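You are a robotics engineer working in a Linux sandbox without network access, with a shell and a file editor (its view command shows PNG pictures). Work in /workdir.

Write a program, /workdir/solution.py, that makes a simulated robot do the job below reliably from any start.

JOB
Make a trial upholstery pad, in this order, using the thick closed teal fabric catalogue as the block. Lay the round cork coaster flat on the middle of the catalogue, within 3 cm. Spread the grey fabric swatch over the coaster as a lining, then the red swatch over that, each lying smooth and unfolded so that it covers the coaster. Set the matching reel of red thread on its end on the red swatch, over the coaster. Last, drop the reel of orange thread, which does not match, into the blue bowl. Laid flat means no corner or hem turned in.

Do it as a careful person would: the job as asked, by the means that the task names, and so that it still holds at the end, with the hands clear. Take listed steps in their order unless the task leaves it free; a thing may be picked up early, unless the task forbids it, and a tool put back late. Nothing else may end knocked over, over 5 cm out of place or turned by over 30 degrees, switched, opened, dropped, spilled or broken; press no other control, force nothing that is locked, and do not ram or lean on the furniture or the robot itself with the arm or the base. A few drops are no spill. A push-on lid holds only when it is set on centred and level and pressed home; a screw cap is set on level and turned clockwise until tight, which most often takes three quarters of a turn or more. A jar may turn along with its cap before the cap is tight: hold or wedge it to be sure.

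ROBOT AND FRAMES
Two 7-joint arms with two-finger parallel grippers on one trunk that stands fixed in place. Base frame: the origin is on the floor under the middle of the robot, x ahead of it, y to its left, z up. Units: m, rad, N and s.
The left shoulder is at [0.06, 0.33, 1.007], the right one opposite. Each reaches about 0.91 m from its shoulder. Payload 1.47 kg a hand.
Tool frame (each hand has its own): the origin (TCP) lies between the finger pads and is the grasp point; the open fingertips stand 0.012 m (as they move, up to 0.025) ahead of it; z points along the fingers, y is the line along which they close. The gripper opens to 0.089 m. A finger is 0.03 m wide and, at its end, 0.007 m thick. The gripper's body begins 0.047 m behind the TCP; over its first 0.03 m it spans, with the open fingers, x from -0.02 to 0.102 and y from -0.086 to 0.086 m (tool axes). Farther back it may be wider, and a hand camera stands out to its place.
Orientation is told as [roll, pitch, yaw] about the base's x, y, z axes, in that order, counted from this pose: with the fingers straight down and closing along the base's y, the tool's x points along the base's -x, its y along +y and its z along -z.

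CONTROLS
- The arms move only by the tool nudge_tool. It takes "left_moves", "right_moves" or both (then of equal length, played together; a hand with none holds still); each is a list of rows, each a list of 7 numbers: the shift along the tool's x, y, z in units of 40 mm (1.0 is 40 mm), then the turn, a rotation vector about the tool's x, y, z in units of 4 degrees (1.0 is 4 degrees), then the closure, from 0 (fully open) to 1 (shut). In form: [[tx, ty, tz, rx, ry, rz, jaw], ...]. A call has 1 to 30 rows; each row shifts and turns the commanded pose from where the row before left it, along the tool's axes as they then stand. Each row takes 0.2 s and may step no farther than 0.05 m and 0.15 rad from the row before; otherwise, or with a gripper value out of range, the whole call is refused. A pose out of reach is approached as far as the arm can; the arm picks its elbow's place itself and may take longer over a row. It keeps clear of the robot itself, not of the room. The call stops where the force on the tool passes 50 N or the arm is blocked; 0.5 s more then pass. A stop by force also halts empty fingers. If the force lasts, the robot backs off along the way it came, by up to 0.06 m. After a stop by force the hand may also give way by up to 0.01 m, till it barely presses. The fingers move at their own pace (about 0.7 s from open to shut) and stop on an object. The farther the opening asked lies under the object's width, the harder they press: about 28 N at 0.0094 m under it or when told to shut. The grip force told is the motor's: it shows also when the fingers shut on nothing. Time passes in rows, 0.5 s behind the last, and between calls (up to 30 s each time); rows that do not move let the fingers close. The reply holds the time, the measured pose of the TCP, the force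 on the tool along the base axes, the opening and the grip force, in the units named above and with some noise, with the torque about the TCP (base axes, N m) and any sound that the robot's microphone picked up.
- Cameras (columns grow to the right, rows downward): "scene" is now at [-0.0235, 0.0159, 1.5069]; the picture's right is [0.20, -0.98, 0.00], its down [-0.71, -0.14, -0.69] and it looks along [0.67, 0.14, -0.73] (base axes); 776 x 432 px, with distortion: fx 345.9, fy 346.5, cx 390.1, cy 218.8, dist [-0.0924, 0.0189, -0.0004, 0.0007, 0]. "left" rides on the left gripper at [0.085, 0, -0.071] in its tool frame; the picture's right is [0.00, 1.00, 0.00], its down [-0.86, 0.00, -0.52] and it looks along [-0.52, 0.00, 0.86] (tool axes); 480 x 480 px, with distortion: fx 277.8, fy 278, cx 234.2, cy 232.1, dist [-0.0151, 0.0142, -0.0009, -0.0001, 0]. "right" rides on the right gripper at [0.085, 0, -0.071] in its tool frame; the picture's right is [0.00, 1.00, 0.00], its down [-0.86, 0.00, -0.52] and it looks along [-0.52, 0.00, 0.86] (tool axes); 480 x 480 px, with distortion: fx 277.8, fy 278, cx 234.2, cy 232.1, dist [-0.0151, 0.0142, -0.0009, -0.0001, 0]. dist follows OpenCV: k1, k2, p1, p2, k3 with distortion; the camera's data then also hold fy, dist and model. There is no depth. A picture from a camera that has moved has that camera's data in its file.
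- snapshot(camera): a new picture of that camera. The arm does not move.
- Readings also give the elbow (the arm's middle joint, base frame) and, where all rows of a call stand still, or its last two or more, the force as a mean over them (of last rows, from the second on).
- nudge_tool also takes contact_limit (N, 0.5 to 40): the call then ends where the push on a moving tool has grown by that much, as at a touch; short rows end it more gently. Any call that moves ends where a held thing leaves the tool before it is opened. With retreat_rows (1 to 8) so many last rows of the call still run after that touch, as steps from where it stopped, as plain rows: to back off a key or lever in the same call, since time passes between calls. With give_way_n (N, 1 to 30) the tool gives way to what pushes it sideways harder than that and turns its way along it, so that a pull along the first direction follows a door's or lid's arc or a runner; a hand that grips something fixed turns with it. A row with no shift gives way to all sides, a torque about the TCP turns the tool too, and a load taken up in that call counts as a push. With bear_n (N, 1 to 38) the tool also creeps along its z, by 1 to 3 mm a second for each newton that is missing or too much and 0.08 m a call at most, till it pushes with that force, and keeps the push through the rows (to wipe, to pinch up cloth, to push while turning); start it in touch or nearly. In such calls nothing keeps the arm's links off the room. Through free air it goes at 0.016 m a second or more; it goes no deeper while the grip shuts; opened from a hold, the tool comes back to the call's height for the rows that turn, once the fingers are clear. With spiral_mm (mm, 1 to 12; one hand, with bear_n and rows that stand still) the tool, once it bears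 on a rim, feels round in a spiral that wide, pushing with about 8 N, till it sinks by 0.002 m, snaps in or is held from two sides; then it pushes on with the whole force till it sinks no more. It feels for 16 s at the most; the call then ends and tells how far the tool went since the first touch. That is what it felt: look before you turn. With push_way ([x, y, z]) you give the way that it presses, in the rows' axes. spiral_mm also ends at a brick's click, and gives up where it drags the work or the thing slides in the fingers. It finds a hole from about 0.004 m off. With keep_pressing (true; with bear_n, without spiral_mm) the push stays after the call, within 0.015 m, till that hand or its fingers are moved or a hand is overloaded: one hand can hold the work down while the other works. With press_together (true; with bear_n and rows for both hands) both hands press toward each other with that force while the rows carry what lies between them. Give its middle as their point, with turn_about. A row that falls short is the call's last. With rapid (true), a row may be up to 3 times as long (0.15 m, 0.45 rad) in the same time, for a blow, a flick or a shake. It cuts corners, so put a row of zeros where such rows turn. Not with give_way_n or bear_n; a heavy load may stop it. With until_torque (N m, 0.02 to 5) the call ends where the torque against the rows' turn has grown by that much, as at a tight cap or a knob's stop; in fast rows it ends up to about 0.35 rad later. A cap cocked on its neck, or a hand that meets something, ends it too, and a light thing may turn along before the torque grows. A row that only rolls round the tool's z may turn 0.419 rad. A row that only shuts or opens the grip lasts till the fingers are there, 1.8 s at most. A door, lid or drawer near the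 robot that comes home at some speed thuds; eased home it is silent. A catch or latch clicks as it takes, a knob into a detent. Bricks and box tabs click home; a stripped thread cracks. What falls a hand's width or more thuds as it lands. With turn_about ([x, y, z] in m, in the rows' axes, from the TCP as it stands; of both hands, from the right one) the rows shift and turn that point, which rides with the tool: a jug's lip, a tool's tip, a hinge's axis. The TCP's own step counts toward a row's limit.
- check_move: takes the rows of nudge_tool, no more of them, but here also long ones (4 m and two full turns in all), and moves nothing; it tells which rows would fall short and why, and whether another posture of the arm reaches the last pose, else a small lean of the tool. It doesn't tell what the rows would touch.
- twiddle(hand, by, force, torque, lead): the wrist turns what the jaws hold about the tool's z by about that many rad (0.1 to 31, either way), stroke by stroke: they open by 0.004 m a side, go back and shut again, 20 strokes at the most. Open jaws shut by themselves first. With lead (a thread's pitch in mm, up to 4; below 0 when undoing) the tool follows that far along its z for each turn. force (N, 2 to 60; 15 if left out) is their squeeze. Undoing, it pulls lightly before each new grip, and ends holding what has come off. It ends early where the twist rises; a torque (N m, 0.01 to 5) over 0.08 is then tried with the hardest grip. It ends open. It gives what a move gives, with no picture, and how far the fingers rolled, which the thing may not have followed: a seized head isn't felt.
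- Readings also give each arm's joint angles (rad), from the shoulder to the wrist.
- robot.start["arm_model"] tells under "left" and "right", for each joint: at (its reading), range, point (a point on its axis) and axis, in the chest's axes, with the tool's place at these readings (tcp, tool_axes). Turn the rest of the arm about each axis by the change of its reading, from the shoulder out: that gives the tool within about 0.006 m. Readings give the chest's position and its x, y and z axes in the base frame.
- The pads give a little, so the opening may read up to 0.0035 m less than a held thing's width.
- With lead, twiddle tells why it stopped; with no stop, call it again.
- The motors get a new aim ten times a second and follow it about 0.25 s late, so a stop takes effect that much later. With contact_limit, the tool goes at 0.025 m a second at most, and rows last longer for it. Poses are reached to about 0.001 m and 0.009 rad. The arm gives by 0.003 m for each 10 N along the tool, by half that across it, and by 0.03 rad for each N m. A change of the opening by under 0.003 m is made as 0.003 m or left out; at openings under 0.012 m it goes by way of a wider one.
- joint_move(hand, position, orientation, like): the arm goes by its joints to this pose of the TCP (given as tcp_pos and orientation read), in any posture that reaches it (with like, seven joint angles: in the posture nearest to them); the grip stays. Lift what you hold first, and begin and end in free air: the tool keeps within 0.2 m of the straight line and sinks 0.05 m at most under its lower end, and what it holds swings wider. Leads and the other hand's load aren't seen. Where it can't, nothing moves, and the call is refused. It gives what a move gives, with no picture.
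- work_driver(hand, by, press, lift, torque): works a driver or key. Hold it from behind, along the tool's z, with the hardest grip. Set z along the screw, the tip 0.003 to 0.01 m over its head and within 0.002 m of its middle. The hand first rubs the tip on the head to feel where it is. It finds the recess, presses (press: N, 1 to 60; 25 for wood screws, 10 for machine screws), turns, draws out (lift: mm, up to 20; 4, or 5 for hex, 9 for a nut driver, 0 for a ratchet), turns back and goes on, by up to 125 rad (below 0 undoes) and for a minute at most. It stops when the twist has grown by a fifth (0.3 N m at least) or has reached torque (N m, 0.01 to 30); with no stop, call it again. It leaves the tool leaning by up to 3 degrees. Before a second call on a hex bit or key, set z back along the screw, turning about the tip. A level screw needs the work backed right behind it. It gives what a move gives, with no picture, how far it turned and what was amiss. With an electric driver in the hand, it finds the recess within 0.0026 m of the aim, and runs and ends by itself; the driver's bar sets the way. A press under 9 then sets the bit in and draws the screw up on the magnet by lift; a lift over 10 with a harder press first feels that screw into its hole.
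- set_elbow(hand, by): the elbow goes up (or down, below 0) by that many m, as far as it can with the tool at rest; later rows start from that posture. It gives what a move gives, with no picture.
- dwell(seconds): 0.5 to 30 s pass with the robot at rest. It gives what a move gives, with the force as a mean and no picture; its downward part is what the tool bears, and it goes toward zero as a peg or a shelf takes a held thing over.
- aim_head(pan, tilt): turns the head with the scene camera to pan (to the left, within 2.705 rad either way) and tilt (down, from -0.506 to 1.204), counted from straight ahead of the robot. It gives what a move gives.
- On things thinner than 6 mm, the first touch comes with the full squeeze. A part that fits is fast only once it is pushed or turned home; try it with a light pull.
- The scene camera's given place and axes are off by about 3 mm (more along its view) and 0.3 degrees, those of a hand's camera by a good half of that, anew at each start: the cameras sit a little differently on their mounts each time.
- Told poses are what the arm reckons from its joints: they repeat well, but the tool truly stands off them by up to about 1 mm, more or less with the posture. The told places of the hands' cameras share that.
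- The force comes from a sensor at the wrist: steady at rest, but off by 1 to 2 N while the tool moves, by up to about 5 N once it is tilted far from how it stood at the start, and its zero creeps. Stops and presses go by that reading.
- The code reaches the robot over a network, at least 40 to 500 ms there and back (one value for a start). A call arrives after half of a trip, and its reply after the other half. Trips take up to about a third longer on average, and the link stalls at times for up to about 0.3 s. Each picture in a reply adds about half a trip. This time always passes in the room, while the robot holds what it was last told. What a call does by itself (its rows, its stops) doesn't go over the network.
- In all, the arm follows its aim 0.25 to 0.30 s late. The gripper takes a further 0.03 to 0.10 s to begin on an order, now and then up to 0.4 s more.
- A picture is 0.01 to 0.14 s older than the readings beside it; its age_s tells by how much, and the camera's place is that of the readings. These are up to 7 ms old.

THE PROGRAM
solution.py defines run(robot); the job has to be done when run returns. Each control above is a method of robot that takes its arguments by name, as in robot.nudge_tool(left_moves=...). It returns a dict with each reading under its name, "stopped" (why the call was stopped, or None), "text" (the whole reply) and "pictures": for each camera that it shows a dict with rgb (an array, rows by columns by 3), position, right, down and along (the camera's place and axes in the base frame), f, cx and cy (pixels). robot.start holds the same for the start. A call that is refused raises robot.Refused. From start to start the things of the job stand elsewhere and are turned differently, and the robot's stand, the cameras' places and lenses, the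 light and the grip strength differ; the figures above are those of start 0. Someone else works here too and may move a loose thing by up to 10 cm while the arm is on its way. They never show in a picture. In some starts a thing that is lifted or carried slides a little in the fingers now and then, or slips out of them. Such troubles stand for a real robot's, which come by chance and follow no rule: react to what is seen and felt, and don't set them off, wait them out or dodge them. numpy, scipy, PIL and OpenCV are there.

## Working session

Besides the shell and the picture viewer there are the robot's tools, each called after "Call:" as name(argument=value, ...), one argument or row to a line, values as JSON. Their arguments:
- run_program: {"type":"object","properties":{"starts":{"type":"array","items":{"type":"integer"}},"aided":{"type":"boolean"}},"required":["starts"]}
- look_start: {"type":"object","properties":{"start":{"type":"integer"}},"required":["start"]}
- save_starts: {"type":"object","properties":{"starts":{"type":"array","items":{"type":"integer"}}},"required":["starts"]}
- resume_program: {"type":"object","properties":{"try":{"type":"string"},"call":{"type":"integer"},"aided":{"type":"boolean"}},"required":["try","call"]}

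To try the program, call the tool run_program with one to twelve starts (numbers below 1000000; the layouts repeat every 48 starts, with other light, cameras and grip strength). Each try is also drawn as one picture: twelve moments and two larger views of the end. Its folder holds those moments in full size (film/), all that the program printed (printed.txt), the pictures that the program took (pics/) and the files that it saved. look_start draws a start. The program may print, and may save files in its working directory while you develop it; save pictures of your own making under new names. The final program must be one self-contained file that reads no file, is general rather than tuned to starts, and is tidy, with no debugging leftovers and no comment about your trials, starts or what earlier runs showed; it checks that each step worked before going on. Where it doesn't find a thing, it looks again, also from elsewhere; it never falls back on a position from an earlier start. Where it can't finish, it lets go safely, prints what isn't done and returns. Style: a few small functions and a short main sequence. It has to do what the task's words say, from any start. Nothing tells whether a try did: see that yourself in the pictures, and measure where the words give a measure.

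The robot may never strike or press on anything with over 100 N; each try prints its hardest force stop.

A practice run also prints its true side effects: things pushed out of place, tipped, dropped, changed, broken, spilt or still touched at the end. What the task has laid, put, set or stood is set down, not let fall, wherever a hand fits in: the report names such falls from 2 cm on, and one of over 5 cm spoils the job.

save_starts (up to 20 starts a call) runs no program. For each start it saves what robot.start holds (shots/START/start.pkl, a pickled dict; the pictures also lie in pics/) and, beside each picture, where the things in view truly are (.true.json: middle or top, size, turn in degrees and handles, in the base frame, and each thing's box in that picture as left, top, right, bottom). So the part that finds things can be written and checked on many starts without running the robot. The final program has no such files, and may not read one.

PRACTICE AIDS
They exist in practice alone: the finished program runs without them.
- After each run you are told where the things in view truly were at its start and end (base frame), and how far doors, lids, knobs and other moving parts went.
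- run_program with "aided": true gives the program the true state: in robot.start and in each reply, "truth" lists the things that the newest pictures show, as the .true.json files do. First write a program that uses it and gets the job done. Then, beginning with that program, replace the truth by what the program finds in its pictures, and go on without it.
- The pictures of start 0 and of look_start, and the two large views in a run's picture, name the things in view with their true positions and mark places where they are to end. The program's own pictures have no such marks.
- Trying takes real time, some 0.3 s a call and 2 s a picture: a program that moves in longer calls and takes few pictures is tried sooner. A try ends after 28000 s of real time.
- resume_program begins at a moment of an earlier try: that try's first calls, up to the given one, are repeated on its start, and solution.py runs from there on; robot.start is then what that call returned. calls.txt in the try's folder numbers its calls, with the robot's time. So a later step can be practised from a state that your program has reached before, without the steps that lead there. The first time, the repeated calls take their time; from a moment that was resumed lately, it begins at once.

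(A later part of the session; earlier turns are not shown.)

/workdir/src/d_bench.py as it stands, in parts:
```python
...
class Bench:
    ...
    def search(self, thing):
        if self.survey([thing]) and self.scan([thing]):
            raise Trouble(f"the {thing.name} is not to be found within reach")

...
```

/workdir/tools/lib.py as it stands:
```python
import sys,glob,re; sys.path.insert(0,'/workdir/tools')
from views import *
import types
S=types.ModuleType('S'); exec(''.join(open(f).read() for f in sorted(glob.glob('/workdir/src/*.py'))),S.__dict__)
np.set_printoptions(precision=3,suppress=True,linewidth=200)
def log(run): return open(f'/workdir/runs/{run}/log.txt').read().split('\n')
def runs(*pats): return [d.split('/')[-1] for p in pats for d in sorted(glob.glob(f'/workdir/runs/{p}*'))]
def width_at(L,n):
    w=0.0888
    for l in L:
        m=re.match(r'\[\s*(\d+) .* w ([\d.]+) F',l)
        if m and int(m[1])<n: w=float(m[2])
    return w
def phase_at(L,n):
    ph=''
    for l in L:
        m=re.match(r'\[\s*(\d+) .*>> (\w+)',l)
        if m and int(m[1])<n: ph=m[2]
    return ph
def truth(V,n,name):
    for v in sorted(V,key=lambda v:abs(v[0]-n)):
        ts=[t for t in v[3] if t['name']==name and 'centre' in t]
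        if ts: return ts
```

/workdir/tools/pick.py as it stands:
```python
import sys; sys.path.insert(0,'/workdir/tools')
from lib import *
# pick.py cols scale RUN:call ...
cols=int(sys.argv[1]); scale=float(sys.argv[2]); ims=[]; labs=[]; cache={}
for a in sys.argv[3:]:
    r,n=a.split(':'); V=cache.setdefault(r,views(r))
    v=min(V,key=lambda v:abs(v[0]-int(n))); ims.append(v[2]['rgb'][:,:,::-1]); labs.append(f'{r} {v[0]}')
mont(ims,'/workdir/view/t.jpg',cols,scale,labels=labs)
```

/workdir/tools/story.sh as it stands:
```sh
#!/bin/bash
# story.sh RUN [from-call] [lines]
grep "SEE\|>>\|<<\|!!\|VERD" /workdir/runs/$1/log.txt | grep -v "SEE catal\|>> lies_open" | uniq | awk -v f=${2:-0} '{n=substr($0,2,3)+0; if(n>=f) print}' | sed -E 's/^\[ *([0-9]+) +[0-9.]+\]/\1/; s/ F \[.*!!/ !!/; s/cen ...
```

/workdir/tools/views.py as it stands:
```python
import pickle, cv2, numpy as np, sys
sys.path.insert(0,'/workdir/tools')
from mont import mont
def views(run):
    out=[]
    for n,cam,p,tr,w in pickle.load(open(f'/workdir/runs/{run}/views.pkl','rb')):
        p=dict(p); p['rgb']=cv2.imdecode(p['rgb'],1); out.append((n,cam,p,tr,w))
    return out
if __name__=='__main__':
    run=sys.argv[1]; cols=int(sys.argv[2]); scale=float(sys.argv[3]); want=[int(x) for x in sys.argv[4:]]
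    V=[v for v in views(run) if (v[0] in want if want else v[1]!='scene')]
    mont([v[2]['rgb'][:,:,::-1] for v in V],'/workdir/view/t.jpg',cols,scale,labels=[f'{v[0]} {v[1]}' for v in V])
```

```bash
cd /workdir && sed -E 's/ q \[.*\] el [0-9.]+//; s/array//; s/centre=//' runs/041_start102/log.txt | grep -v 'swatch\|reel\|bowl' | uniq | cut -c1-130 | sed -n '1,48p'; echo; tools/story.sh 041_start111 0 30 | cut -c1-100; grep -h 'table corner' runs/*_start15/log.txt | tail -3; python3 tools/pick.py 4 0.8 041_start102:13 041_start102:21 041_start102:28 041_start102:56 041_start111:9 041_start111:11 041_start111:13 041_start111:23
```

```text
[  1    3.7]   joint l [0.175 0.692 1.08 ] w 0.0887 F [0.3 0.3 0. ]  
[  2    7.6]   joint r [ 0.204 -0.682  1.08 ] w 0.0887 F [0.5 0.2 0.1]  
[  4    9.1] SEE catalogue 0.88 ok [0.559 0.239 0.75 ] 77 err [ 4. -4.] [0.555, 0.243, 0.764] tilt=0
[  4    9.1] SEE coaster 0.52 ok [ 0.454 -0.172  0.75 ] 2 err [-169. -623.] [0.623, 0.451, 0.753] tilt=0
[  4    9.1] >> persist coaster
[  5   15.9]   joint l [0.433 0.261 1.08 ] w 0.0887 F [0.1 0.7 0. ]  
[  6   17.5]   nudge l [0.475 0.254 1.004] w 0.0887 F [0.7 1.1 0.3]  
[  7   17.5] SEE catalogue 0.87 ok [0.554 0.245 0.75 ] 77 err [-1.  2.] [0.555, 0.243, 0.764] tilt=0
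[  8   21.2]   nudge l [0.299 0.01  1.077] w 0.0887 F [-0.1  0.8  0.1]  
[  9   21.2] SEE table corner 0.70 ok [0.441 0.16  0.75 ] -7 
[ 10   24.5]   nudge l [0.456 0.138 0.954] w 0.0887 F [0.  1.1 0.1]  
[ 11   24.5] SEE table corner 0.75 ok [0.442 0.138 0.75 ] -1 
[ 12   27.8]   nudge l [ 0.389 -0.09   0.915] w 0.0887 F [-0.5  0.8  0.3]  
[ 13   27.8] SEE coaster 0.14 NO [ 0.469 -0.119  0.75 ] 2 err [-154. -570.] [0.623, 0.451, 0.753] tilt=0
[ 14   30.7]   nudge l [0.295 0.031 1.08 ] w 0.0887 F [ 0.1  0.3 -0.4]  
[ 15   33.9]   joint l [0.174 0.693 1.079] w 0.0887 F [ 0.3  0.1 -0.3]  
[ 17   35.4] SEE coaster 0.53 ok [ 0.455 -0.172  0.75 ] 2 err [-168. -623.] [0.623, 0.451, 0.753] tilt=0
[ 18   40.0]   joint l [0.295 0.031 1.08 ] w 0.0887 F [-0.1  0.3 -0.2]  
[ 19   42.4]   nudge l [ 0.391 -0.09   0.914] w 0.0887 F [-0.7  1.   0.3]  
[ 20   42.4] SEE coaster 0.13 NO [ 0.469 -0.12   0.75 ] 2 err [-154. -571.] [0.623, 0.451, 0.753] tilt=0
[ 21   45.3]   nudge l [0.294 0.032 1.079] w 0.0887 F [-0.4  0.5  0.1]  
[ 22   45.3] REFUSED joint_move it found no way there; nothing moved
[ 23   47.0]   nudge l [0.294 0.032 1.079] w 0.0887 F [-0.2  0.5  0. ]  
[ 24   49.4]   nudge l [0.295 0.032 1.2  ] w 0.0887 F [-0.2  0.3  0.2]  
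[ 25   52.2]   nudge l [0.471 0.26  1.003] w 0.0887 F [0.  0.9 0. ]  
[ 26   52.2] SEE catalogue 0.86 ok [0.556 0.245 0.75 ] 77 err [1. 2.] [0.555, 0.243, 0.764] tilt=0
[ 27   56.0]   nudge l [0.258 0.078 0.929] w 0.0887 F [-0.2  0.7  0.2]  
[ 28   56.0] SEE coaster 0.24 ok [0.399 0.14  0.75 ] 2 err [-224. -311.] [0.623, 0.451, 0.753] tilt=0
[ 28   56.0] SEE coaster 0.24 NO [0.399 0.14  0.75 ] 2 err [-224. -311.] [0.623, 0.451, 0.753] tilt=0
[ 29   58.9]   nudge l [0.295 0.031 1.08 ] w 0.0887 F [-0.1  0.4 -0.1]  
[ 30   62.5]   joint l [0.175 0.692 1.08 ] w 0.0887 F [ 0.7  0.1 -0.4]  
[ 32   64.0] SEE coaster 0.54 ok [ 0.455 -0.167  0.75 ] 2 err [-168. -618.] [0.623, 0.451, 0.753] tilt=0
[ 33   68.7]   joint l [0.296 0.032 1.08 ] w 0.0887 F [-0.2  0.4  0.3]  
[ 34   70.9]   nudge l [ 0.391 -0.086  0.915] w 0.0887 F [-0.6  1.1 -0.1]  
[ 35   70.9] SEE coaster 0.13 NO [ 0.469 -0.121  0.75 ] 2 err [-154. -572.] [0.623, 0.451, 0.753] tilt=0
[ 36   73.8]   nudge l [0.297 0.033 1.08 ] w 0.0887 F [ 0.   0.8 -0.2]  
[ 37   77.3]   joint l [0.174 0.693 1.08 ] w 0.0887 F [ 0.1  1.  -0.3]  
[ 39   78.7] SEE coaster 0.53 ok [ 0.455 -0.168  0.75 ] 2 err [-168. -619.] [0.623, 0.451, 0.753] tilt=0
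[ 40   83.3]   joint l [0.295 0.032 1.08 ] w 0.0887 F [-0.4  0.4  0.2]  
[ 41   85.5]   nudge l [ 0.39  -0.087  0.915] w 0.0887 F [-0.5  0.9  0.6]  
[ 42   85.5] SEE coaster 0.13 NO [ 0.471 -0.119  0.75 ] 2 err [-152. -570.] [0.623, 0.451, 0.753] tilt=0
[ 43   88.4]   nudge l [0.296 0.033 1.08 ] w 0.0887 F [-0.3  0.7  0. ]  
[ 44   92.1]   joint l [0.174 0.692 1.08 ] w 0.0887 F [ 0.6  0.  -0.3]  
[ 46   93.5] SEE coaster 0.53 ok [ 0.455 -0.167  0.75 ] 2 err [-168. -618.] [0.623, 0.451, 0.753] tilt=0
[ 47   98.2]   joint l [0.296 0.033 1.08 ] w 0.0887 F [-0.1  0.4 -0.1]  
[ 48  100.3]   nudge l [ 0.39  -0.086  0.915] w 0.0887 F [-0.2  0.8  0.3]  
[ 49  100.3] SEE coaster 0.13 NO [ 0.471 -0.119  0.75 ] 2 err [-152. -570.] [0.623, 0.451, 0.753] tilt=0
[ 50  103.4]   nudge l [0.297 0.032 1.079] w 0.0887 F [ 0.1  0.2 -0.4]  

4 SEE coaster 0.49 ok [ 0.949 -0.297  0.75 ] 26 err [ 669. -862.] [0.28, 0.565, 0.753] tilt=0
4 SEE grey swatch 0.53 ok [1.179 0.051 0.75 ] 44 err [ 531. -497.] [0.648, 0.548, 0.751] o1.0 t0.752
4 SEE red swatch 0.71 ok [0.65  0.547 0.75 ] 43 err [ 2. -1.] [0.648, 0.548, 0.751] o1.0 t0.752
4 SEE red reel 0.38 ok [0.381 0.337 0.75 ] 26 err [4. 0.] [0.377, 0.337, 0.771] tilt=0
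4 SEE orange reel 0.76 ok [0.581 0.245 0.75 ] 26 err [ 3. -1.] [0.578, 0.246, 0.771] tilt=0
4 SEE bowl 0.84 ok [0.804 0.107 0.75 ] 26 err [-3. -0.] [0.807, 0.107, 0.793] tilt=0
7 SEE grey swatch 0.50 ok [0.058 0.326 0.75 ] 38 err [-477. -336.] [0.535, 0.662, 0.751] o1.0 t0.752
7 >> persist coaster
11 SEE table corner 0.55 ok [ 0.817 -0.213  0.75 ] 61 
13 SEE table corner 0.51 ok [ 0.882 -0.188  0.75 ] 46 
15 SEE table corner 0.53 ok [ 0.786 -0.149  0.75 ] 56 
19 SEE table corner 0.59 ok [ 0.741 -0.054  0.75 ] 48 
21 SEE table corner 0.58 ok [ 0.856 -0.279  0.75 ] 66 
22   nudge l [ 0.785 -0.131  0.956] w 0.0888 !! left hand out of reach, approached as far as the arm
23 SEE table corner 0.51 ok [ 0.93  -0.237  0.75 ] 46 
23 << RAISED persist Trouble("the table's edge cannot be made out")
27 VERDICT BAD coaster 223 | reel 248 tilt 0 | bowl 268 | setbacks 1 slips 0 drapes 0 pinches 0
[ 13   21.8] SEE table corner 0.56 ok [-0.021  0.715  0.75 ] 45 
[ 15   24.1] SEE table corner 0.94 ok [-0.022  0.719  0.75 ] 44 
```

```bash
cd /workdir && python3 tools/pick.py 2 1.0 041_start102:4 041_start111:4 023_start6:4 $(basename $(ls -d runs/*_start15 | tail -1)):4
```

```text
(no output)
```

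View /workdir/view/t.jpg

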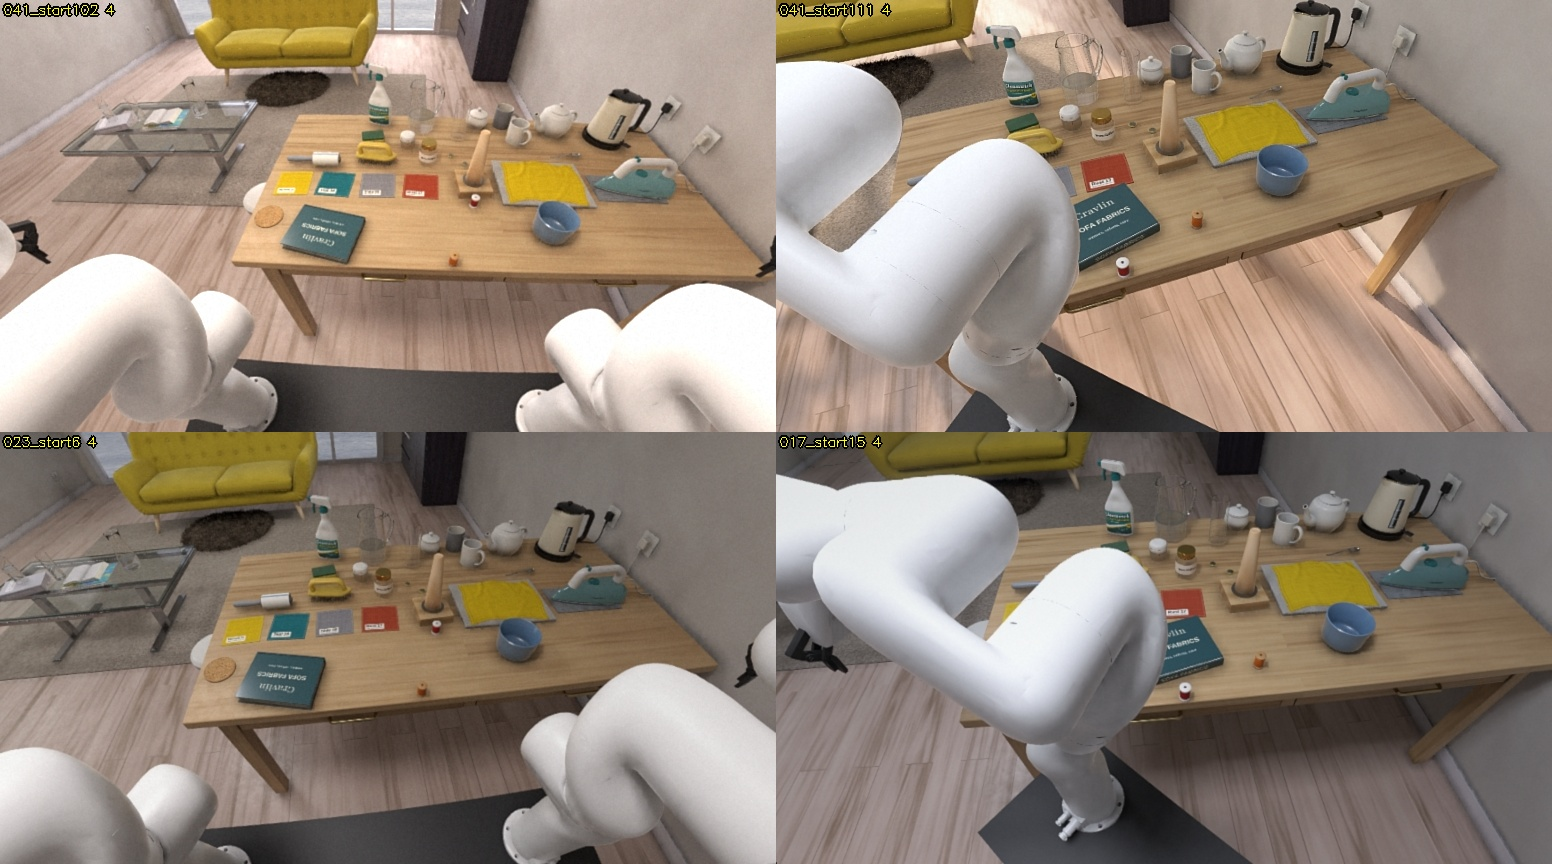

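Call:
save_starts(
  starts=[1000,1001,1002,1003,1004,1005,1006,1007,1008,1009,1010,1011,1012,1013,1014,1015,1016,1017,1018,1019],
)

```text
shots/1000: start.pkl, pics/000_scene.true.json, pics/000_right.true.json, pics/000_left.true.json
shots/1001: start.pkl, pics/000_scene.true.json, pics/000_right.true.json, pics/000_left.true.json
shots/1002: start.pkl, pics/000_scene.true.json, pics/000_right.true.json, pics/000_left.true.json
shots/1003: start.pkl, pics/000_scene.true.json, pics/000_right.true.json, pics/000_left.true.json
shots/1004: start.pkl, pics/000_scene.true.json, pics/000_right.true.json, pics/000_left.true.json
shots/1005: start.pkl, pics/000_scene.true.json, pics/000_right.true.json, pics/000_left.true.json
shots/1006: start.pkl, pics/000_scene.true.json, pics/000_right.true.json, pics/000_left.true.json
shots/1007: start.pkl, pics/000_scene.true.json, pics/000_right.true.json, pics/000_left.true.json
shots/1008: start.pkl, pics/000_scene.true.json, pics/000_right.true.json, pics/000_left.true.json
shots/1009: start.pkl, pics/000_scene.true.json, pics/000_right.true.json, pics/000_left.true.json
shots/1010: start.pkl, pics/000_scene.true.json, pics/000_right.true.json, pics/000_left.true.json
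shots/1011: start.pkl, pics/000_scene.true.json, pics/000_right.true.json, pics/000_left.true.json
shots/1012: start.pkl, pics/000_scene.true.json, pics/000_right.true.json, pics/000_left.true.json
shots/1013: start.pkl, pics/000_scene.true.json, pics/000_right.true.json, pics/000_left.true.json
shots/1014: start.pkl, pics/000_scene.true.json, pics/000_right.true.json, pics/000_left.true.json
shots/1015: start.pkl, pics/000_scene.true.json, pics/000_right.true.json, pics/000_left.true.json
shots/1016: start.pkl, pics/000_scene.true.json, pics/000_right.true.json, pics/000_left.true.json
shots/1017: start.pkl, pics/000_scene.true.json, pics/000_right.true.json, pics/000_left.true.json
shots/1018: start.pkl, pics/000_scene.true.json, pics/000_right.true.json, pics/000_left.true.json
shots/1019: start.pkl, pics/000_scene.true.json, pics/000_right.true.json, pics/000_left.true.json
```

```bash
cd /workdir && ls shots | wc -l; ls shots/1000 shots/1000/pics; cat tools/evalsee.py | head -50; grep -h REFUSED runs/*/log.txt | cut -c13-100 | sort | uniq -c; python3 - <<'P'
import sys; sys.path.insert(0,'/workdir/tools')
from lib import *
a=[]
for run in runs('02','03','04'):
    try: s=[float(re.search(r'corner ([\d.]+)',l)[1]) for l in log(run) if 'SEE table corner' in l]
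    except: continue
    if len(s)>=2 and run[4:] not in('start102','start111'): a.append((s[-1],s[-2],len(s),run))
print(sorted(a)[:8]); print(sorted(a,key=lambda x:x[1])[:6]); print(len(a),[x for x in a if x[2]>2][:9])
P
```

```text
68
shots/1000:
pics
start.pkl

shots/1000/pics:
000_left.json
000_left.png
000_left.true.json
000_right.json
000_right.png
000_right.true.json
000_scene.json
000_scene.png
000_scene.true.json
import sys,time; sys.path.insert(0,'tools')
import numpy as np
from data import load as loadrun, STARTS
from cam import load as loadpic; from truth import truth
G={}; exec(open('src/a_base.py').read()+open('src/c_see.py').read(),G); globals().update(G)
np.set_printoptions(precision=3,suppress=True,linewidth=200)
def tr(s):
    T=truth(s%48); c=lambda k:at_height(T[k]['centre'],0.75)
    out={'coaster':c('coaster'),'catalogue':c('book'),'grey swatch':c('grey'),'red swatch':c('red'),'bowl':c('bowl')}
    g=out['grey swatch']; g0=np.round(np.array([g@T['n'],g@T['t']]),3)
    out['table corner']=g-0.356*T['n']+0.431*T['t']
    out['reels']=[at_height(r['centre'],0.75) for r in T['reels']]; out['yaw']=rad(T['book']['yaw']); out['n']=T['n']
    return out
def err(th,f,T):
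    if 'reel' in th.name: return min((f.at-r for r in T['reels']),key=norm)[:2]
    return (f.at-T[th.name])[:2]
ALL=[TABLE_CORNER,CATALOGUE,COASTER,GREY,RED,BOWL,RED_REEL,ORANGE_REEL]
if __name__=='__main__':
  if sys.argv[1]=='survey':
    for s in STARTS:
        log,_=loadrun(s); T=tr(s); p=log[0][1]; v=View(p); t0=time.time(); line=''
        mid=at_height(0.6*heading(bearing(p['along'])),0.75)
        for th in ALL:
            f=v.find(th,mid,0.65); e=err(th,f,T)*1000
            line+=f' {th.name[:9]} {f.score:.2f}({e[0]:.0f},{e[1]:.0f})'
        print(s,line,round(time.time()-t0,1))
  if sys.argv[1]=='hand':
    for s in STARTS:
        log,_=loadrun(s); T=tr(s); line=''
        for tag,p,_,w in log[1:]:
            v=View(p,w)
            th={'edge':TABLE_CORNER,'coaster':COASTER,'book':CATALOGUE,'grey':GREY,'red':RED,'reel':REEL_HOLE,'bowl':BOWL}[tag]
            if tag=='reel':
                r=min(T['reels'],key=lambda r:gap(r,p['position'])); f=v.find(th,r+[0.005,0.004,0],0.02)
            else: f=v.find(th,T[th.name]+[0.03,-0.02,0],0.2)
            e=err(th,f,T)*1000
            line+=f' {tag} {f.score:.2f}({e[0]:.0f},{e[1]:.0f})'
            if tag=='edge': line+=f'{np.degrees(wrap(f.turn-bearing(T["n"]))):.0f}'
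            if tag=='book': line+=f'{np.degrees(wrap(f.turn-T["yaw"],np.pi)):.0f}'
        print(s,line)
      2  REFUSED joint_move it found no way there; nothing moved
[(0.61, 0.6, 2, '034_start38'), (0.62, 0.6, 2, '035_start38'), (0.79, 0.92, 2, '041_start108'), (0.86, 0.91, 2, '025_start11'), (0.87, 0.8, 2, '041_start100'), (0.87, 0.95, 2, '025_start12'), (0.87, 0.95, 2, '037_start12'), (0.87, 0.95, 2, '041_start107')]
[(0.95, 0.58, 2, '041_start105'), (0.61, 0.6, 2, '034_start38'), (0.62, 0.6, 2, '035_start38'), (0.95, 0.61, 2, '023_start1'), (0.95, 0.61, 2, '036_start1'), (0.95, 0.63, 2, '023_start9')]
64 []
```

```bash
cd /workdir && wc -l src/*.py && cat src/a_base.py src/b_arm.py
```

```text
   79 src/a_base.py
  139 src/b_arm.py
  154 src/c_see.py
  159 src/d_bench.py
  141 src/e_coaster.py
  185 src/f_cloth.py
  181 src/g_reels.py
   34 src/h_main.py
 1072 total
"""Make a trial upholstery pad: coaster, grey swatch, red swatch and red reel on the
catalogue, then the orange reel into the bowl."""
from collections import namedtuple
from contextlib import suppress
from itertools import product

import cv2
import numpy as np
from scipy.spatial.transform import Rotation

TABLE = 0.75                        # height of the table top
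BOOK_H = 0.028
BOOK = (0.22, 0.173)
COASTER_R, COASTER_H = 0.05, 0.006
SWATCH = 0.13
REEL_R, REEL_H = 0.014, 0.043
BOWL_R, BOWL_H = 0.065, 0.085

OPEN = 0.0888                       # widest opening of the jaws
CAMERA = np.array([0.085, 0.0, -0.071])
UP = np.array([0.0, 0.0, 1.0])
FINGERS_DOWN = np.diag([-1.0, 1.0, -1.0])
rad = np.radians
norm = np.linalg.norm
AZIMUTHS = rad(np.arange(-180, 180, 15))
QUARTERS = rad([0, 90, 180, 270])


class Setback(Exception):
    """A move went wrong; the step can be taken up again."""


class Trouble(Exception):
    """A step cannot be finished."""


# ---------------------------------------------------------------- geometry

def heading(angle):
    return np.array([np.cos(angle), np.sin(angle), 0.0])


def bearing(vector):
    return np.arctan2(vector[1], vector[0])


def wrap(angle, period=2 * np.pi):
    return (angle + period / 2) % period - period / 2


def at_height(point, z):
    return np.array([point[0], point[1], z])


def gap(a, b):
    """Horizontal distance."""
    return norm(np.subtract(a, b)[..., :2], axis=-1)


def aim(azimuth, lean=0.0, spin=0.0):
    """Tool axes with the fingers leaning towards azimuth; without spin the camera is on that side."""
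    return Rotation.from_euler("ZYZ", [azimuth, -lean, np.pi + spin]).as_matrix() @ FINGERS_DOWN


def attitude(axes):
    """The azimuth and the lean of tool axes without spin."""
    return bearing(axes[:, 1]) + np.pi / 2, np.arctan2(axes[2, 0], -axes[2, 2])


def tip_ahead(width):
    """How far the fingertips stand ahead of the TCP at this opening."""
    return np.interp(width, [0, 0.02, 0.04, 0.06, 0.08, OPEN], [0.0244, 0.0254, 0.0243, 0.0214, 0.0158, 0.0124])


def tips_at(point, axes, width):
    """The pose that puts the lowest edge of the fingertips at point."""
    low_side = -0.015 if axes[2, 0] > 0.02 else 0.0
    return point - axes @ [low_side, 0, tip_ahead(width)], axes


# ---------------------------------------------------------------- the arms

class Arm:
    """One arm, moved by poses (position, axes[, opening]) in the base frame."""

    def __init__(self, robot, side):
        self.robot, self.side = robot, side
        self.sign = 1 if side == "left" else -1
        self.shoulder = np.array([0.06, 0.33 * self.sign, 1.007])
        self.read(robot.start)
        self.pos, self.axes, self.opening = self.true_pos, self.true_axes, self.width

    def read(self, reply):
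        self.true_pos = np.array(reply[self.side + "_tcp_pos"])
        self.true_axes = Rotation.from_euler("xyz", reply[self.side + "_orientation"]).as_matrix() @ FINGERS_DOWN
        self.width = reply[self.side + "_width"]
        self.torque = np.array(reply[self.side + "_ft_torque"])
        self.elbow_roll = reply[self.side + "_joint angles"][2]

    def outward(self, point):
        return bearing(point - self.shoulder)

    def twist(self, pos, axes):
        """How far the hand is turned away from pointing outward."""
        return wrap(attitude(axes)[0] - self.outward(pos))

    def sweep(self, start, end):
        """Poses from start to end that keep the jaws level and never turn the hand towards the shoulder."""
        first, last = [[*pos, self.twist(pos, axes), attitude(axes)[1]] for pos, axes in (start, end)]
        return [(row[:3], aim(self.outward(row[:3]) + row[3], row[4])) for row in np.linspace(first, last, 5)]

    def slack(self, pos, axes, *_):
        """How far (m) a pose lies inside the arm's comfortable range."""
        wrist = pos - 0.247 * axes[:, 2] - self.shoulder
        along = wrist @ axes[:, 2]
        stretch = np.hypot(along, norm(wrist - along * axes[:, 2]) - 0.076)
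        return min(0.64 - stretch, norm(wrist[:2]) - 0.22)

    def rows(self, poses, step):
        """The nudge rows that lead through the poses, each with the pose at its end."""
        pos, axes, opening = self.pos, self.axes, self.opening
        for goal, goal_axes, *rest in poses:
            turn = Rotation.from_matrix(axes.T @ goal_axes).as_rotvec()
            count = int(max(norm(goal - pos) / step, norm(turn) / min(0.13, 5 * step))) + 1
            shift, widen = (goal - pos) / count, ((rest[0] if rest else opening) - opening) / count
            for _ in range(count):
                opening += widen
                row = [*(axes.T @ shift / 0.04), *np.degrees(turn / count / 4), np.clip(1 - opening / OPEN, 0, 1)]
                pos, axes = pos + shift, axes @ Rotation.from_rotvec(turn / count).as_matrix()
                yield [float(x) for x in row], (pos, axes, opening)

    def move(self, *poses, step=0.04, **options):
        """Go straight through the poses, at step metres a row. Returns whether a contact_limit ended it."""
        plan = list(self.rows(poses, step))
        for first in range(0, len(plan), 30):
            rows, ends = zip(*plan[first:first + 30])
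            reply = self.robot.nudge_tool(**{self.side + "_moves": list(rows)}, **options)
            self.read(reply)
            self.pos, self.axes, self.opening = ends[-1]
            if reply["stopped"] or norm(self.pos - self.true_pos) > 0.003:
                self.pos = self.true_pos
            if Rotation.from_matrix(self.axes.T @ self.true_axes).magnitude() > 0.02:
                self.axes = self.true_axes
            if reply["stopped"] and "contact_limit" in options and "left the tool" not in reply["text"]:
                return True
            if reply["stopped"]:
                raise Setback(reply["stopped"])
        return False

    def shift(self, vector, **options):
        return self.move((self.pos + vector, self.axes), **options)

    def grip(self, opening):
        return self.move((self.pos, self.axes, opening))

    def bear_down(self, force, *poses):
        """Build up a downward push, then keep it while going through the poses."""
        self.move(*[(self.pos, self.axes)] * 6, *poses, step=0.008, bear_n=force, push_way=(-self.axes[2]).tolist())
        self.pos = self.true_pos

    def holds(self, thickness):
        """Whether the shut fingers have something of about this thickness between them."""
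        return self.opening < thickness and 0.4 * thickness < self.width < 1.3 * thickness + 0.006

    def touch_down(self, depth, force=2.0):
        """Sink gently by depth at most. Returns whether something was touched."""
        return self.shift(-depth * UP, step=0.003, contact_limit=force)

    def press_evenly(self, depth, force):
        """Touch down and push, rolling the hand until both fingertips bear alike."""
        idle, way = self.torque, heading(attitude(self.axes)[0])
        if not self.touch_down(depth):
            raise Setback("the fingers found nothing to press on")
        for _ in range(5):
            self.bear_down(force)
            tipping = (self.torque - idle) @ way
            if abs(tipping) < 0.006 * force:
                break
            self.move((self.pos, Rotation.from_rotvec(0.1 * tipping * way).as_matrix() @ self.axes))

    def let_go(self):
        """Open a little, rise clear and open wide."""
        self.move((self.pos, self.axes, self.width + 0.009), (self.pos, self.axes, self.width + 0.023))
        self.move((self.pos + 0.05 * UP, self.axes), (self.pos + 0.12 * UP, self.axes, OPEN), step=0.02)

    def swing(self, pos, axes):
        """Go by the joints, through free air, into the natural posture for a pose."""
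        camera_side = wrap(bearing(axes[:, 0]) - self.outward(pos))
        like = [-self.sign * self.outward(pos), 0.2, 0.0, 2.0, 0.0, 1.0, self.sign * camera_side]
        angles = Rotation.from_matrix(axes @ FINGERS_DOWN).as_euler("xyz")
        self.read(self.robot.joint_move(hand=self.side, position=pos.tolist(), orientation=angles.tolist(),
                                        like=[float(x) for x in like]))
        arrived = norm(pos - self.true_pos) < 0.005
        self.pos, self.axes = (pos, axes) if arrived else (self.true_pos, self.true_axes)

    def view_pose(self, target, height):
        """A pose whose camera has the target in the part of its picture above the fingers."""
        azimuth = self.outward(target)
        lean = np.interp(gap(target, self.shoulder), [0.4, 0.85], rad([12, 40]))
        axes = aim(azimuth, lean)
        eye = target + height * (UP - heading(azimuth) * np.tan(lean - rad(14)))
        return eye - axes @ CAMERA, axes

    def raised(self, azimuth):
        """A pose high above the table and near the shoulder."""
        return at_height(self.shoulder + 0.38 * heading(azimuth), 1.08), aim(azimuth, rad(10))

    def rise(self):
        """Get up into free air, from where the arm can be swung."""
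        if abs(self.axes[2, 1]) > 0.5:
            self.move((at_height(self.pos, max(self.pos[2], 0.98)), self.axes))
        elif self.pos[2] < 1.05 or gap(self.pos, self.shoulder) > 0.55:
            self.move(self.raised(self.outward(self.pos)))

    def view(self, unseen=0.0):
        reply = self.robot.snapshot(camera=self.side)
        return View(reply["pictures"][self.side], self.width, unseen)
```

```bash
cd /workdir && cat src/c_see.py
```

```text
# ---------------------------------------------------------------- seeing

# Log colour ratios (red/green, blue/green) relative to the table's wood, and their tolerances.
TINTS = {
    "wood": [(0.01, -0.03), (0.14, 0.09)],
    "cork": [(0.08, -0.10), (0.14, 0.13)],
    "teal": [(-0.50, 0.29), (0.19, 0.14)],
    "grey": [(-0.16, 0.29), (0.11, 0.10)],
    "white": [(-0.14, 0.23), (0.12, 0.11)],
    "red": [(0.64, -0.04), (0.24, 0.20)],
    "crimson": [(0.95, 0.07), (0.30, 0.25)],
    "thread": [(1.10, 0.10), (0.26, 0.25)],
    "orange": [(0.50, -0.58), (0.22, 0.25)],
    "warm": [(0.25, -0.30), (0.40, 0.35)],
    "blue": [(-0.40, 0.50), (0.20, 0.10)],
}

# A patch of one colour at some height; outline gives the signed distance from its border.
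Patch = namedtuple("Patch", "colour height outline band")
Thing = namedtuple("Thing", "name size height patches turns least_score toppled", defaults=[None])
Sighting = namedtuple("Sighting", "at turn score")


def disc(radius):
    return lambda x, y: np.hypot(x, y) - radius


def rectangle(length, width):
    return lambda x, y: np.maximum(abs(x) - length / 2, abs(y) - width / 2)


def corner(x, y):
    """The near left corner of the table, whose left edge runs along x."""
    return np.where(np.hypot(x, y) < 0.2, np.maximum(-x, y), np.inf)


SQUARE = rectangle(SWATCH, SWATCH)
WHITE_END = Patch("white", REEL_H, disc(REEL_R), 0.01)
HOLE = Patch("spot", REEL_H, disc(0.003), 0.008)
THREAD = rectangle(0.033, 0.025)
TABLE_CORNER = Thing("table corner", 0.4, 0, [Patch("wood", 0, corner, 0.02)], 80, 0.5)
CATALOGUE = Thing("catalogue", 0.22, BOOK_H, [Patch("teal", BOOK_H - 0.004, rectangle(*BOOK), 0.02)], 180, 0.45)
COASTER = Thing("coaster", 0.1, COASTER_H, [Patch("cork", COASTER_H, disc(COASTER_R), 0.025)], 0, 0.45)
GREY = Thing("grey swatch", SWATCH, 0.002, [Patch("grey", 0.002, SQUARE, 0.02)], 90, 0.5)
RED = Thing("red swatch", SWATCH, 0.002, [Patch("red", 0.002, SQUARE, 0.02)], 90, 0.45)
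BOWL = Thing("bowl", 0.13, BOWL_H, [Patch("blue", BOWL_H, disc(BOWL_R), 0.03)], 0, 0.45)
RED_REEL = Thing("red reel", 0.03, REEL_H, [WHITE_END, Patch("crimson", 0.01, disc(REEL_R), 0.012)], 0, 0.2,
                 Thing("red reel", 0.05, 2 * REEL_R, [Patch("thread", REEL_R, THREAD, 0.012)], 180, 0.42))
ORANGE_REEL = Thing("orange reel", 0.03, REEL_H, [Patch("orange", 0.01, disc(REEL_R), 0.012)], 0, 0.35,
                    Thing("orange reel", 0.05, 2 * REEL_R, [Patch("orange", REEL_R, THREAD, 0.012)], 180, 0.6))
RED_END = Thing("red reel", 0.03, REEL_H, [WHITE_END, HOLE], 0, 0.5)
ORANGE_END = Thing("orange reel", 0.01, REEL_H, [HOLE], 0, 0.65)


def blur(image, sigma):
    return cv2.GaussianBlur(image, (0, 0), sigma)


class View:
    """A picture in which things are found by laying their outlines over its colours.

    What the picture does not show counts as fitting by the share unseen."""

    def __init__(self, picture, opening=None, unseen=0.0):
        self.camera, self.unseen = picture, unseen
        level = np.log(picture["rgb"].astype(np.float32) + 8)
        smooth = blur(level, 0.7)
        colour = np.dstack([smooth[..., ::2] - smooth[..., 1:2], smooth[..., 1]])
        colour -= self.wood(colour.reshape(-1, 3)[::7])
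        self.tint, self.light, self.grain = colour[..., :2], colour[..., 2], level[..., 1] - blur(level[..., 1], 2)
        self.clear = np.ones_like(self.light) if opening is None else self.past_fingers(opening)

    def past_fingers(self, opening):
        """The pixels of a hand's camera that the hand itself does not hide."""
        row, column = np.indices(self.light.shape)
        aside = abs(column - self.camera["cx"])
        outer = 1300 * opening + np.interp(row, [250, 330, 380, 410], [28, 60, 125, 210])
        hidden = (row > 250) & (aside > 1080 * opening - 2) & (aside < outer) | (row > 420)
        return np.float32(~hidden)

    @staticmethod
    def wood(colours):
        """The colour of the table in this light: that of the yellower ones among the warm pixels."""
        usual = np.array([0.18, -0.3, 5.1])
        warm = colours[(abs(colours - usual) < [0.16, 0.18, 0.8]).all(axis=1)]
        if len(warm) < 500:
            return usual
        return np.median(warm[abs(warm[:, 1] - np.percentile(warm[:, 1], 20)) < 0.08], axis=0)

    def layer(self, colour):
        """How well each pixel fits a colour, from 0 to 1."""
        if colour == "spot":
            return np.clip((cv2.morphologyEx(self.light, cv2.MORPH_BLACKHAT, np.ones((15, 15))) - 0.15) / 0.4, 0, 1)
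        tint = blur(self.tint, 1.2) if colour == "cork" else self.tint
        middle, tolerance = TINTS[colour]
        fit = np.clip(2.5 - 1.5 * norm((tint - middle) / tolerance, axis=2), 0, 1)
        if colour == "cork":
            fit *= np.clip(blur(abs(self.grain), 1.5) / 0.015 - 1, 0, 1)
        darkest = {"grey": -0.8, "white": -0.5}.get(colour, -2.5)
        return (fit * np.clip((self.light - darkest) / 0.2, 0, 1)).astype(np.float32)

    def pixels(self, points):
        cam = self.camera
        rays = (points - cam["position"]) @ np.array([cam["right"], cam["down"], cam["along"]]).T
        x, y = np.moveaxis(rays[..., :2] / np.maximum(rays[..., 2:], 1e-3), -1, 0)
        k1, k2, p1, p2, k3 = cam["dist"]
        r2 = np.minimum(x * x + y * y, 3.0)
        k = 1 + r2 * (k1 + r2 * (k2 + r2 * k3))
        u = cam["f"] * (x * k + 2 * p1 * x * y + p2 * (r2 + 2 * x * x)) + cam["cx"]
        v = cam["fy"] * (y * k + p1 * (r2 + 2 * y * y) + 2 * p2 * x * y) + cam["cy"]
        return np.dstack([u, v]).clip(-9, 9999).astype(np.float32)

    def plan(self, layer, middle, reach, cell):
        """Seen from above, on the level through middle: where a colour is, and where it is not."""
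        both = (np.dstack([layer, 1 - layer]) - self.unseen) * self.clear[..., None]
        pixels = self.pixels(middle + np.dstack([*grid(reach, cell), 0 * grid(reach, cell)[0]]))
        return cv2.split(cv2.remap(both, pixels, None, cv2.INTER_LINEAR) + self.unseen)

    def share(self, colour, middle, radius):
        """How much of a level disc shows a colour."""
        plan, _ = self.plan(self.layer(colour), middle, radius, 0.001)
        return plan[np.hypot(*grid(radius, 0.001)) < radius].mean()

    def match(self, thing, near, reach, turns, cell):
        """The best fit of a thing that stands on the level of near, within reach of it."""
        x, y = grid(reach, cell)
        scores = np.ones((len(turns), *x.shape)) * (np.hypot(x, y) <= reach)
        for patch in thing.patches:
            size = 0.65 * thing.size + patch.band
            u, v = grid(size, cell)
            plans = self.plan(self.layer(patch.colour), near + patch.height * UP, (len(x) + len(u) - 2) / 2 * cell, cell)
            for score, turn in zip(scores, turns):
                distance = patch.outline(u * np.cos(turn) + v * np.sin(turn), v * np.cos(turn) - u * np.sin(turn))
                for plan, side in zip(plans, (-1, 1)):
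                    band = np.clip(side * distance / cell + 0.5, 0, 1) * (abs(distance) < patch.band)
                    cover = cv2.matchTemplate(plan, (band / band.sum()).astype(np.float32), cv2.TM_CCORR)
                    score *= cover
        k, i, j = np.unravel_index(scores.argmax(), scores.shape)
        return Sighting(near + [x[i, j], y[i, j], 0], turns[k], scores[k, i, j])

    def find(self, thing, near, reach, facing=0.0):
        """A sighting of the thing within reach of near, or None."""
        turns = facing + rad(np.arange(-thing.turns / 2, thing.turns / 2 + 1, 5))
        rough = self.match(thing, near, reach, turns, 0.005 if thing.size > 0.1 else 0.002)
        turns = rough.turn + rad(np.arange(-4, 5) if thing.turns else [0])
        fine = self.match(thing, rough.at, 0.01, turns, 0.00125)
        return fine if fine.score >= thing.least_score else None


def grid(reach, cell):
    steps = np.arange(-round(reach / cell), round(reach / cell) + 1) * cell
    return np.meshgrid(steps, steps, indexing="ij")
```

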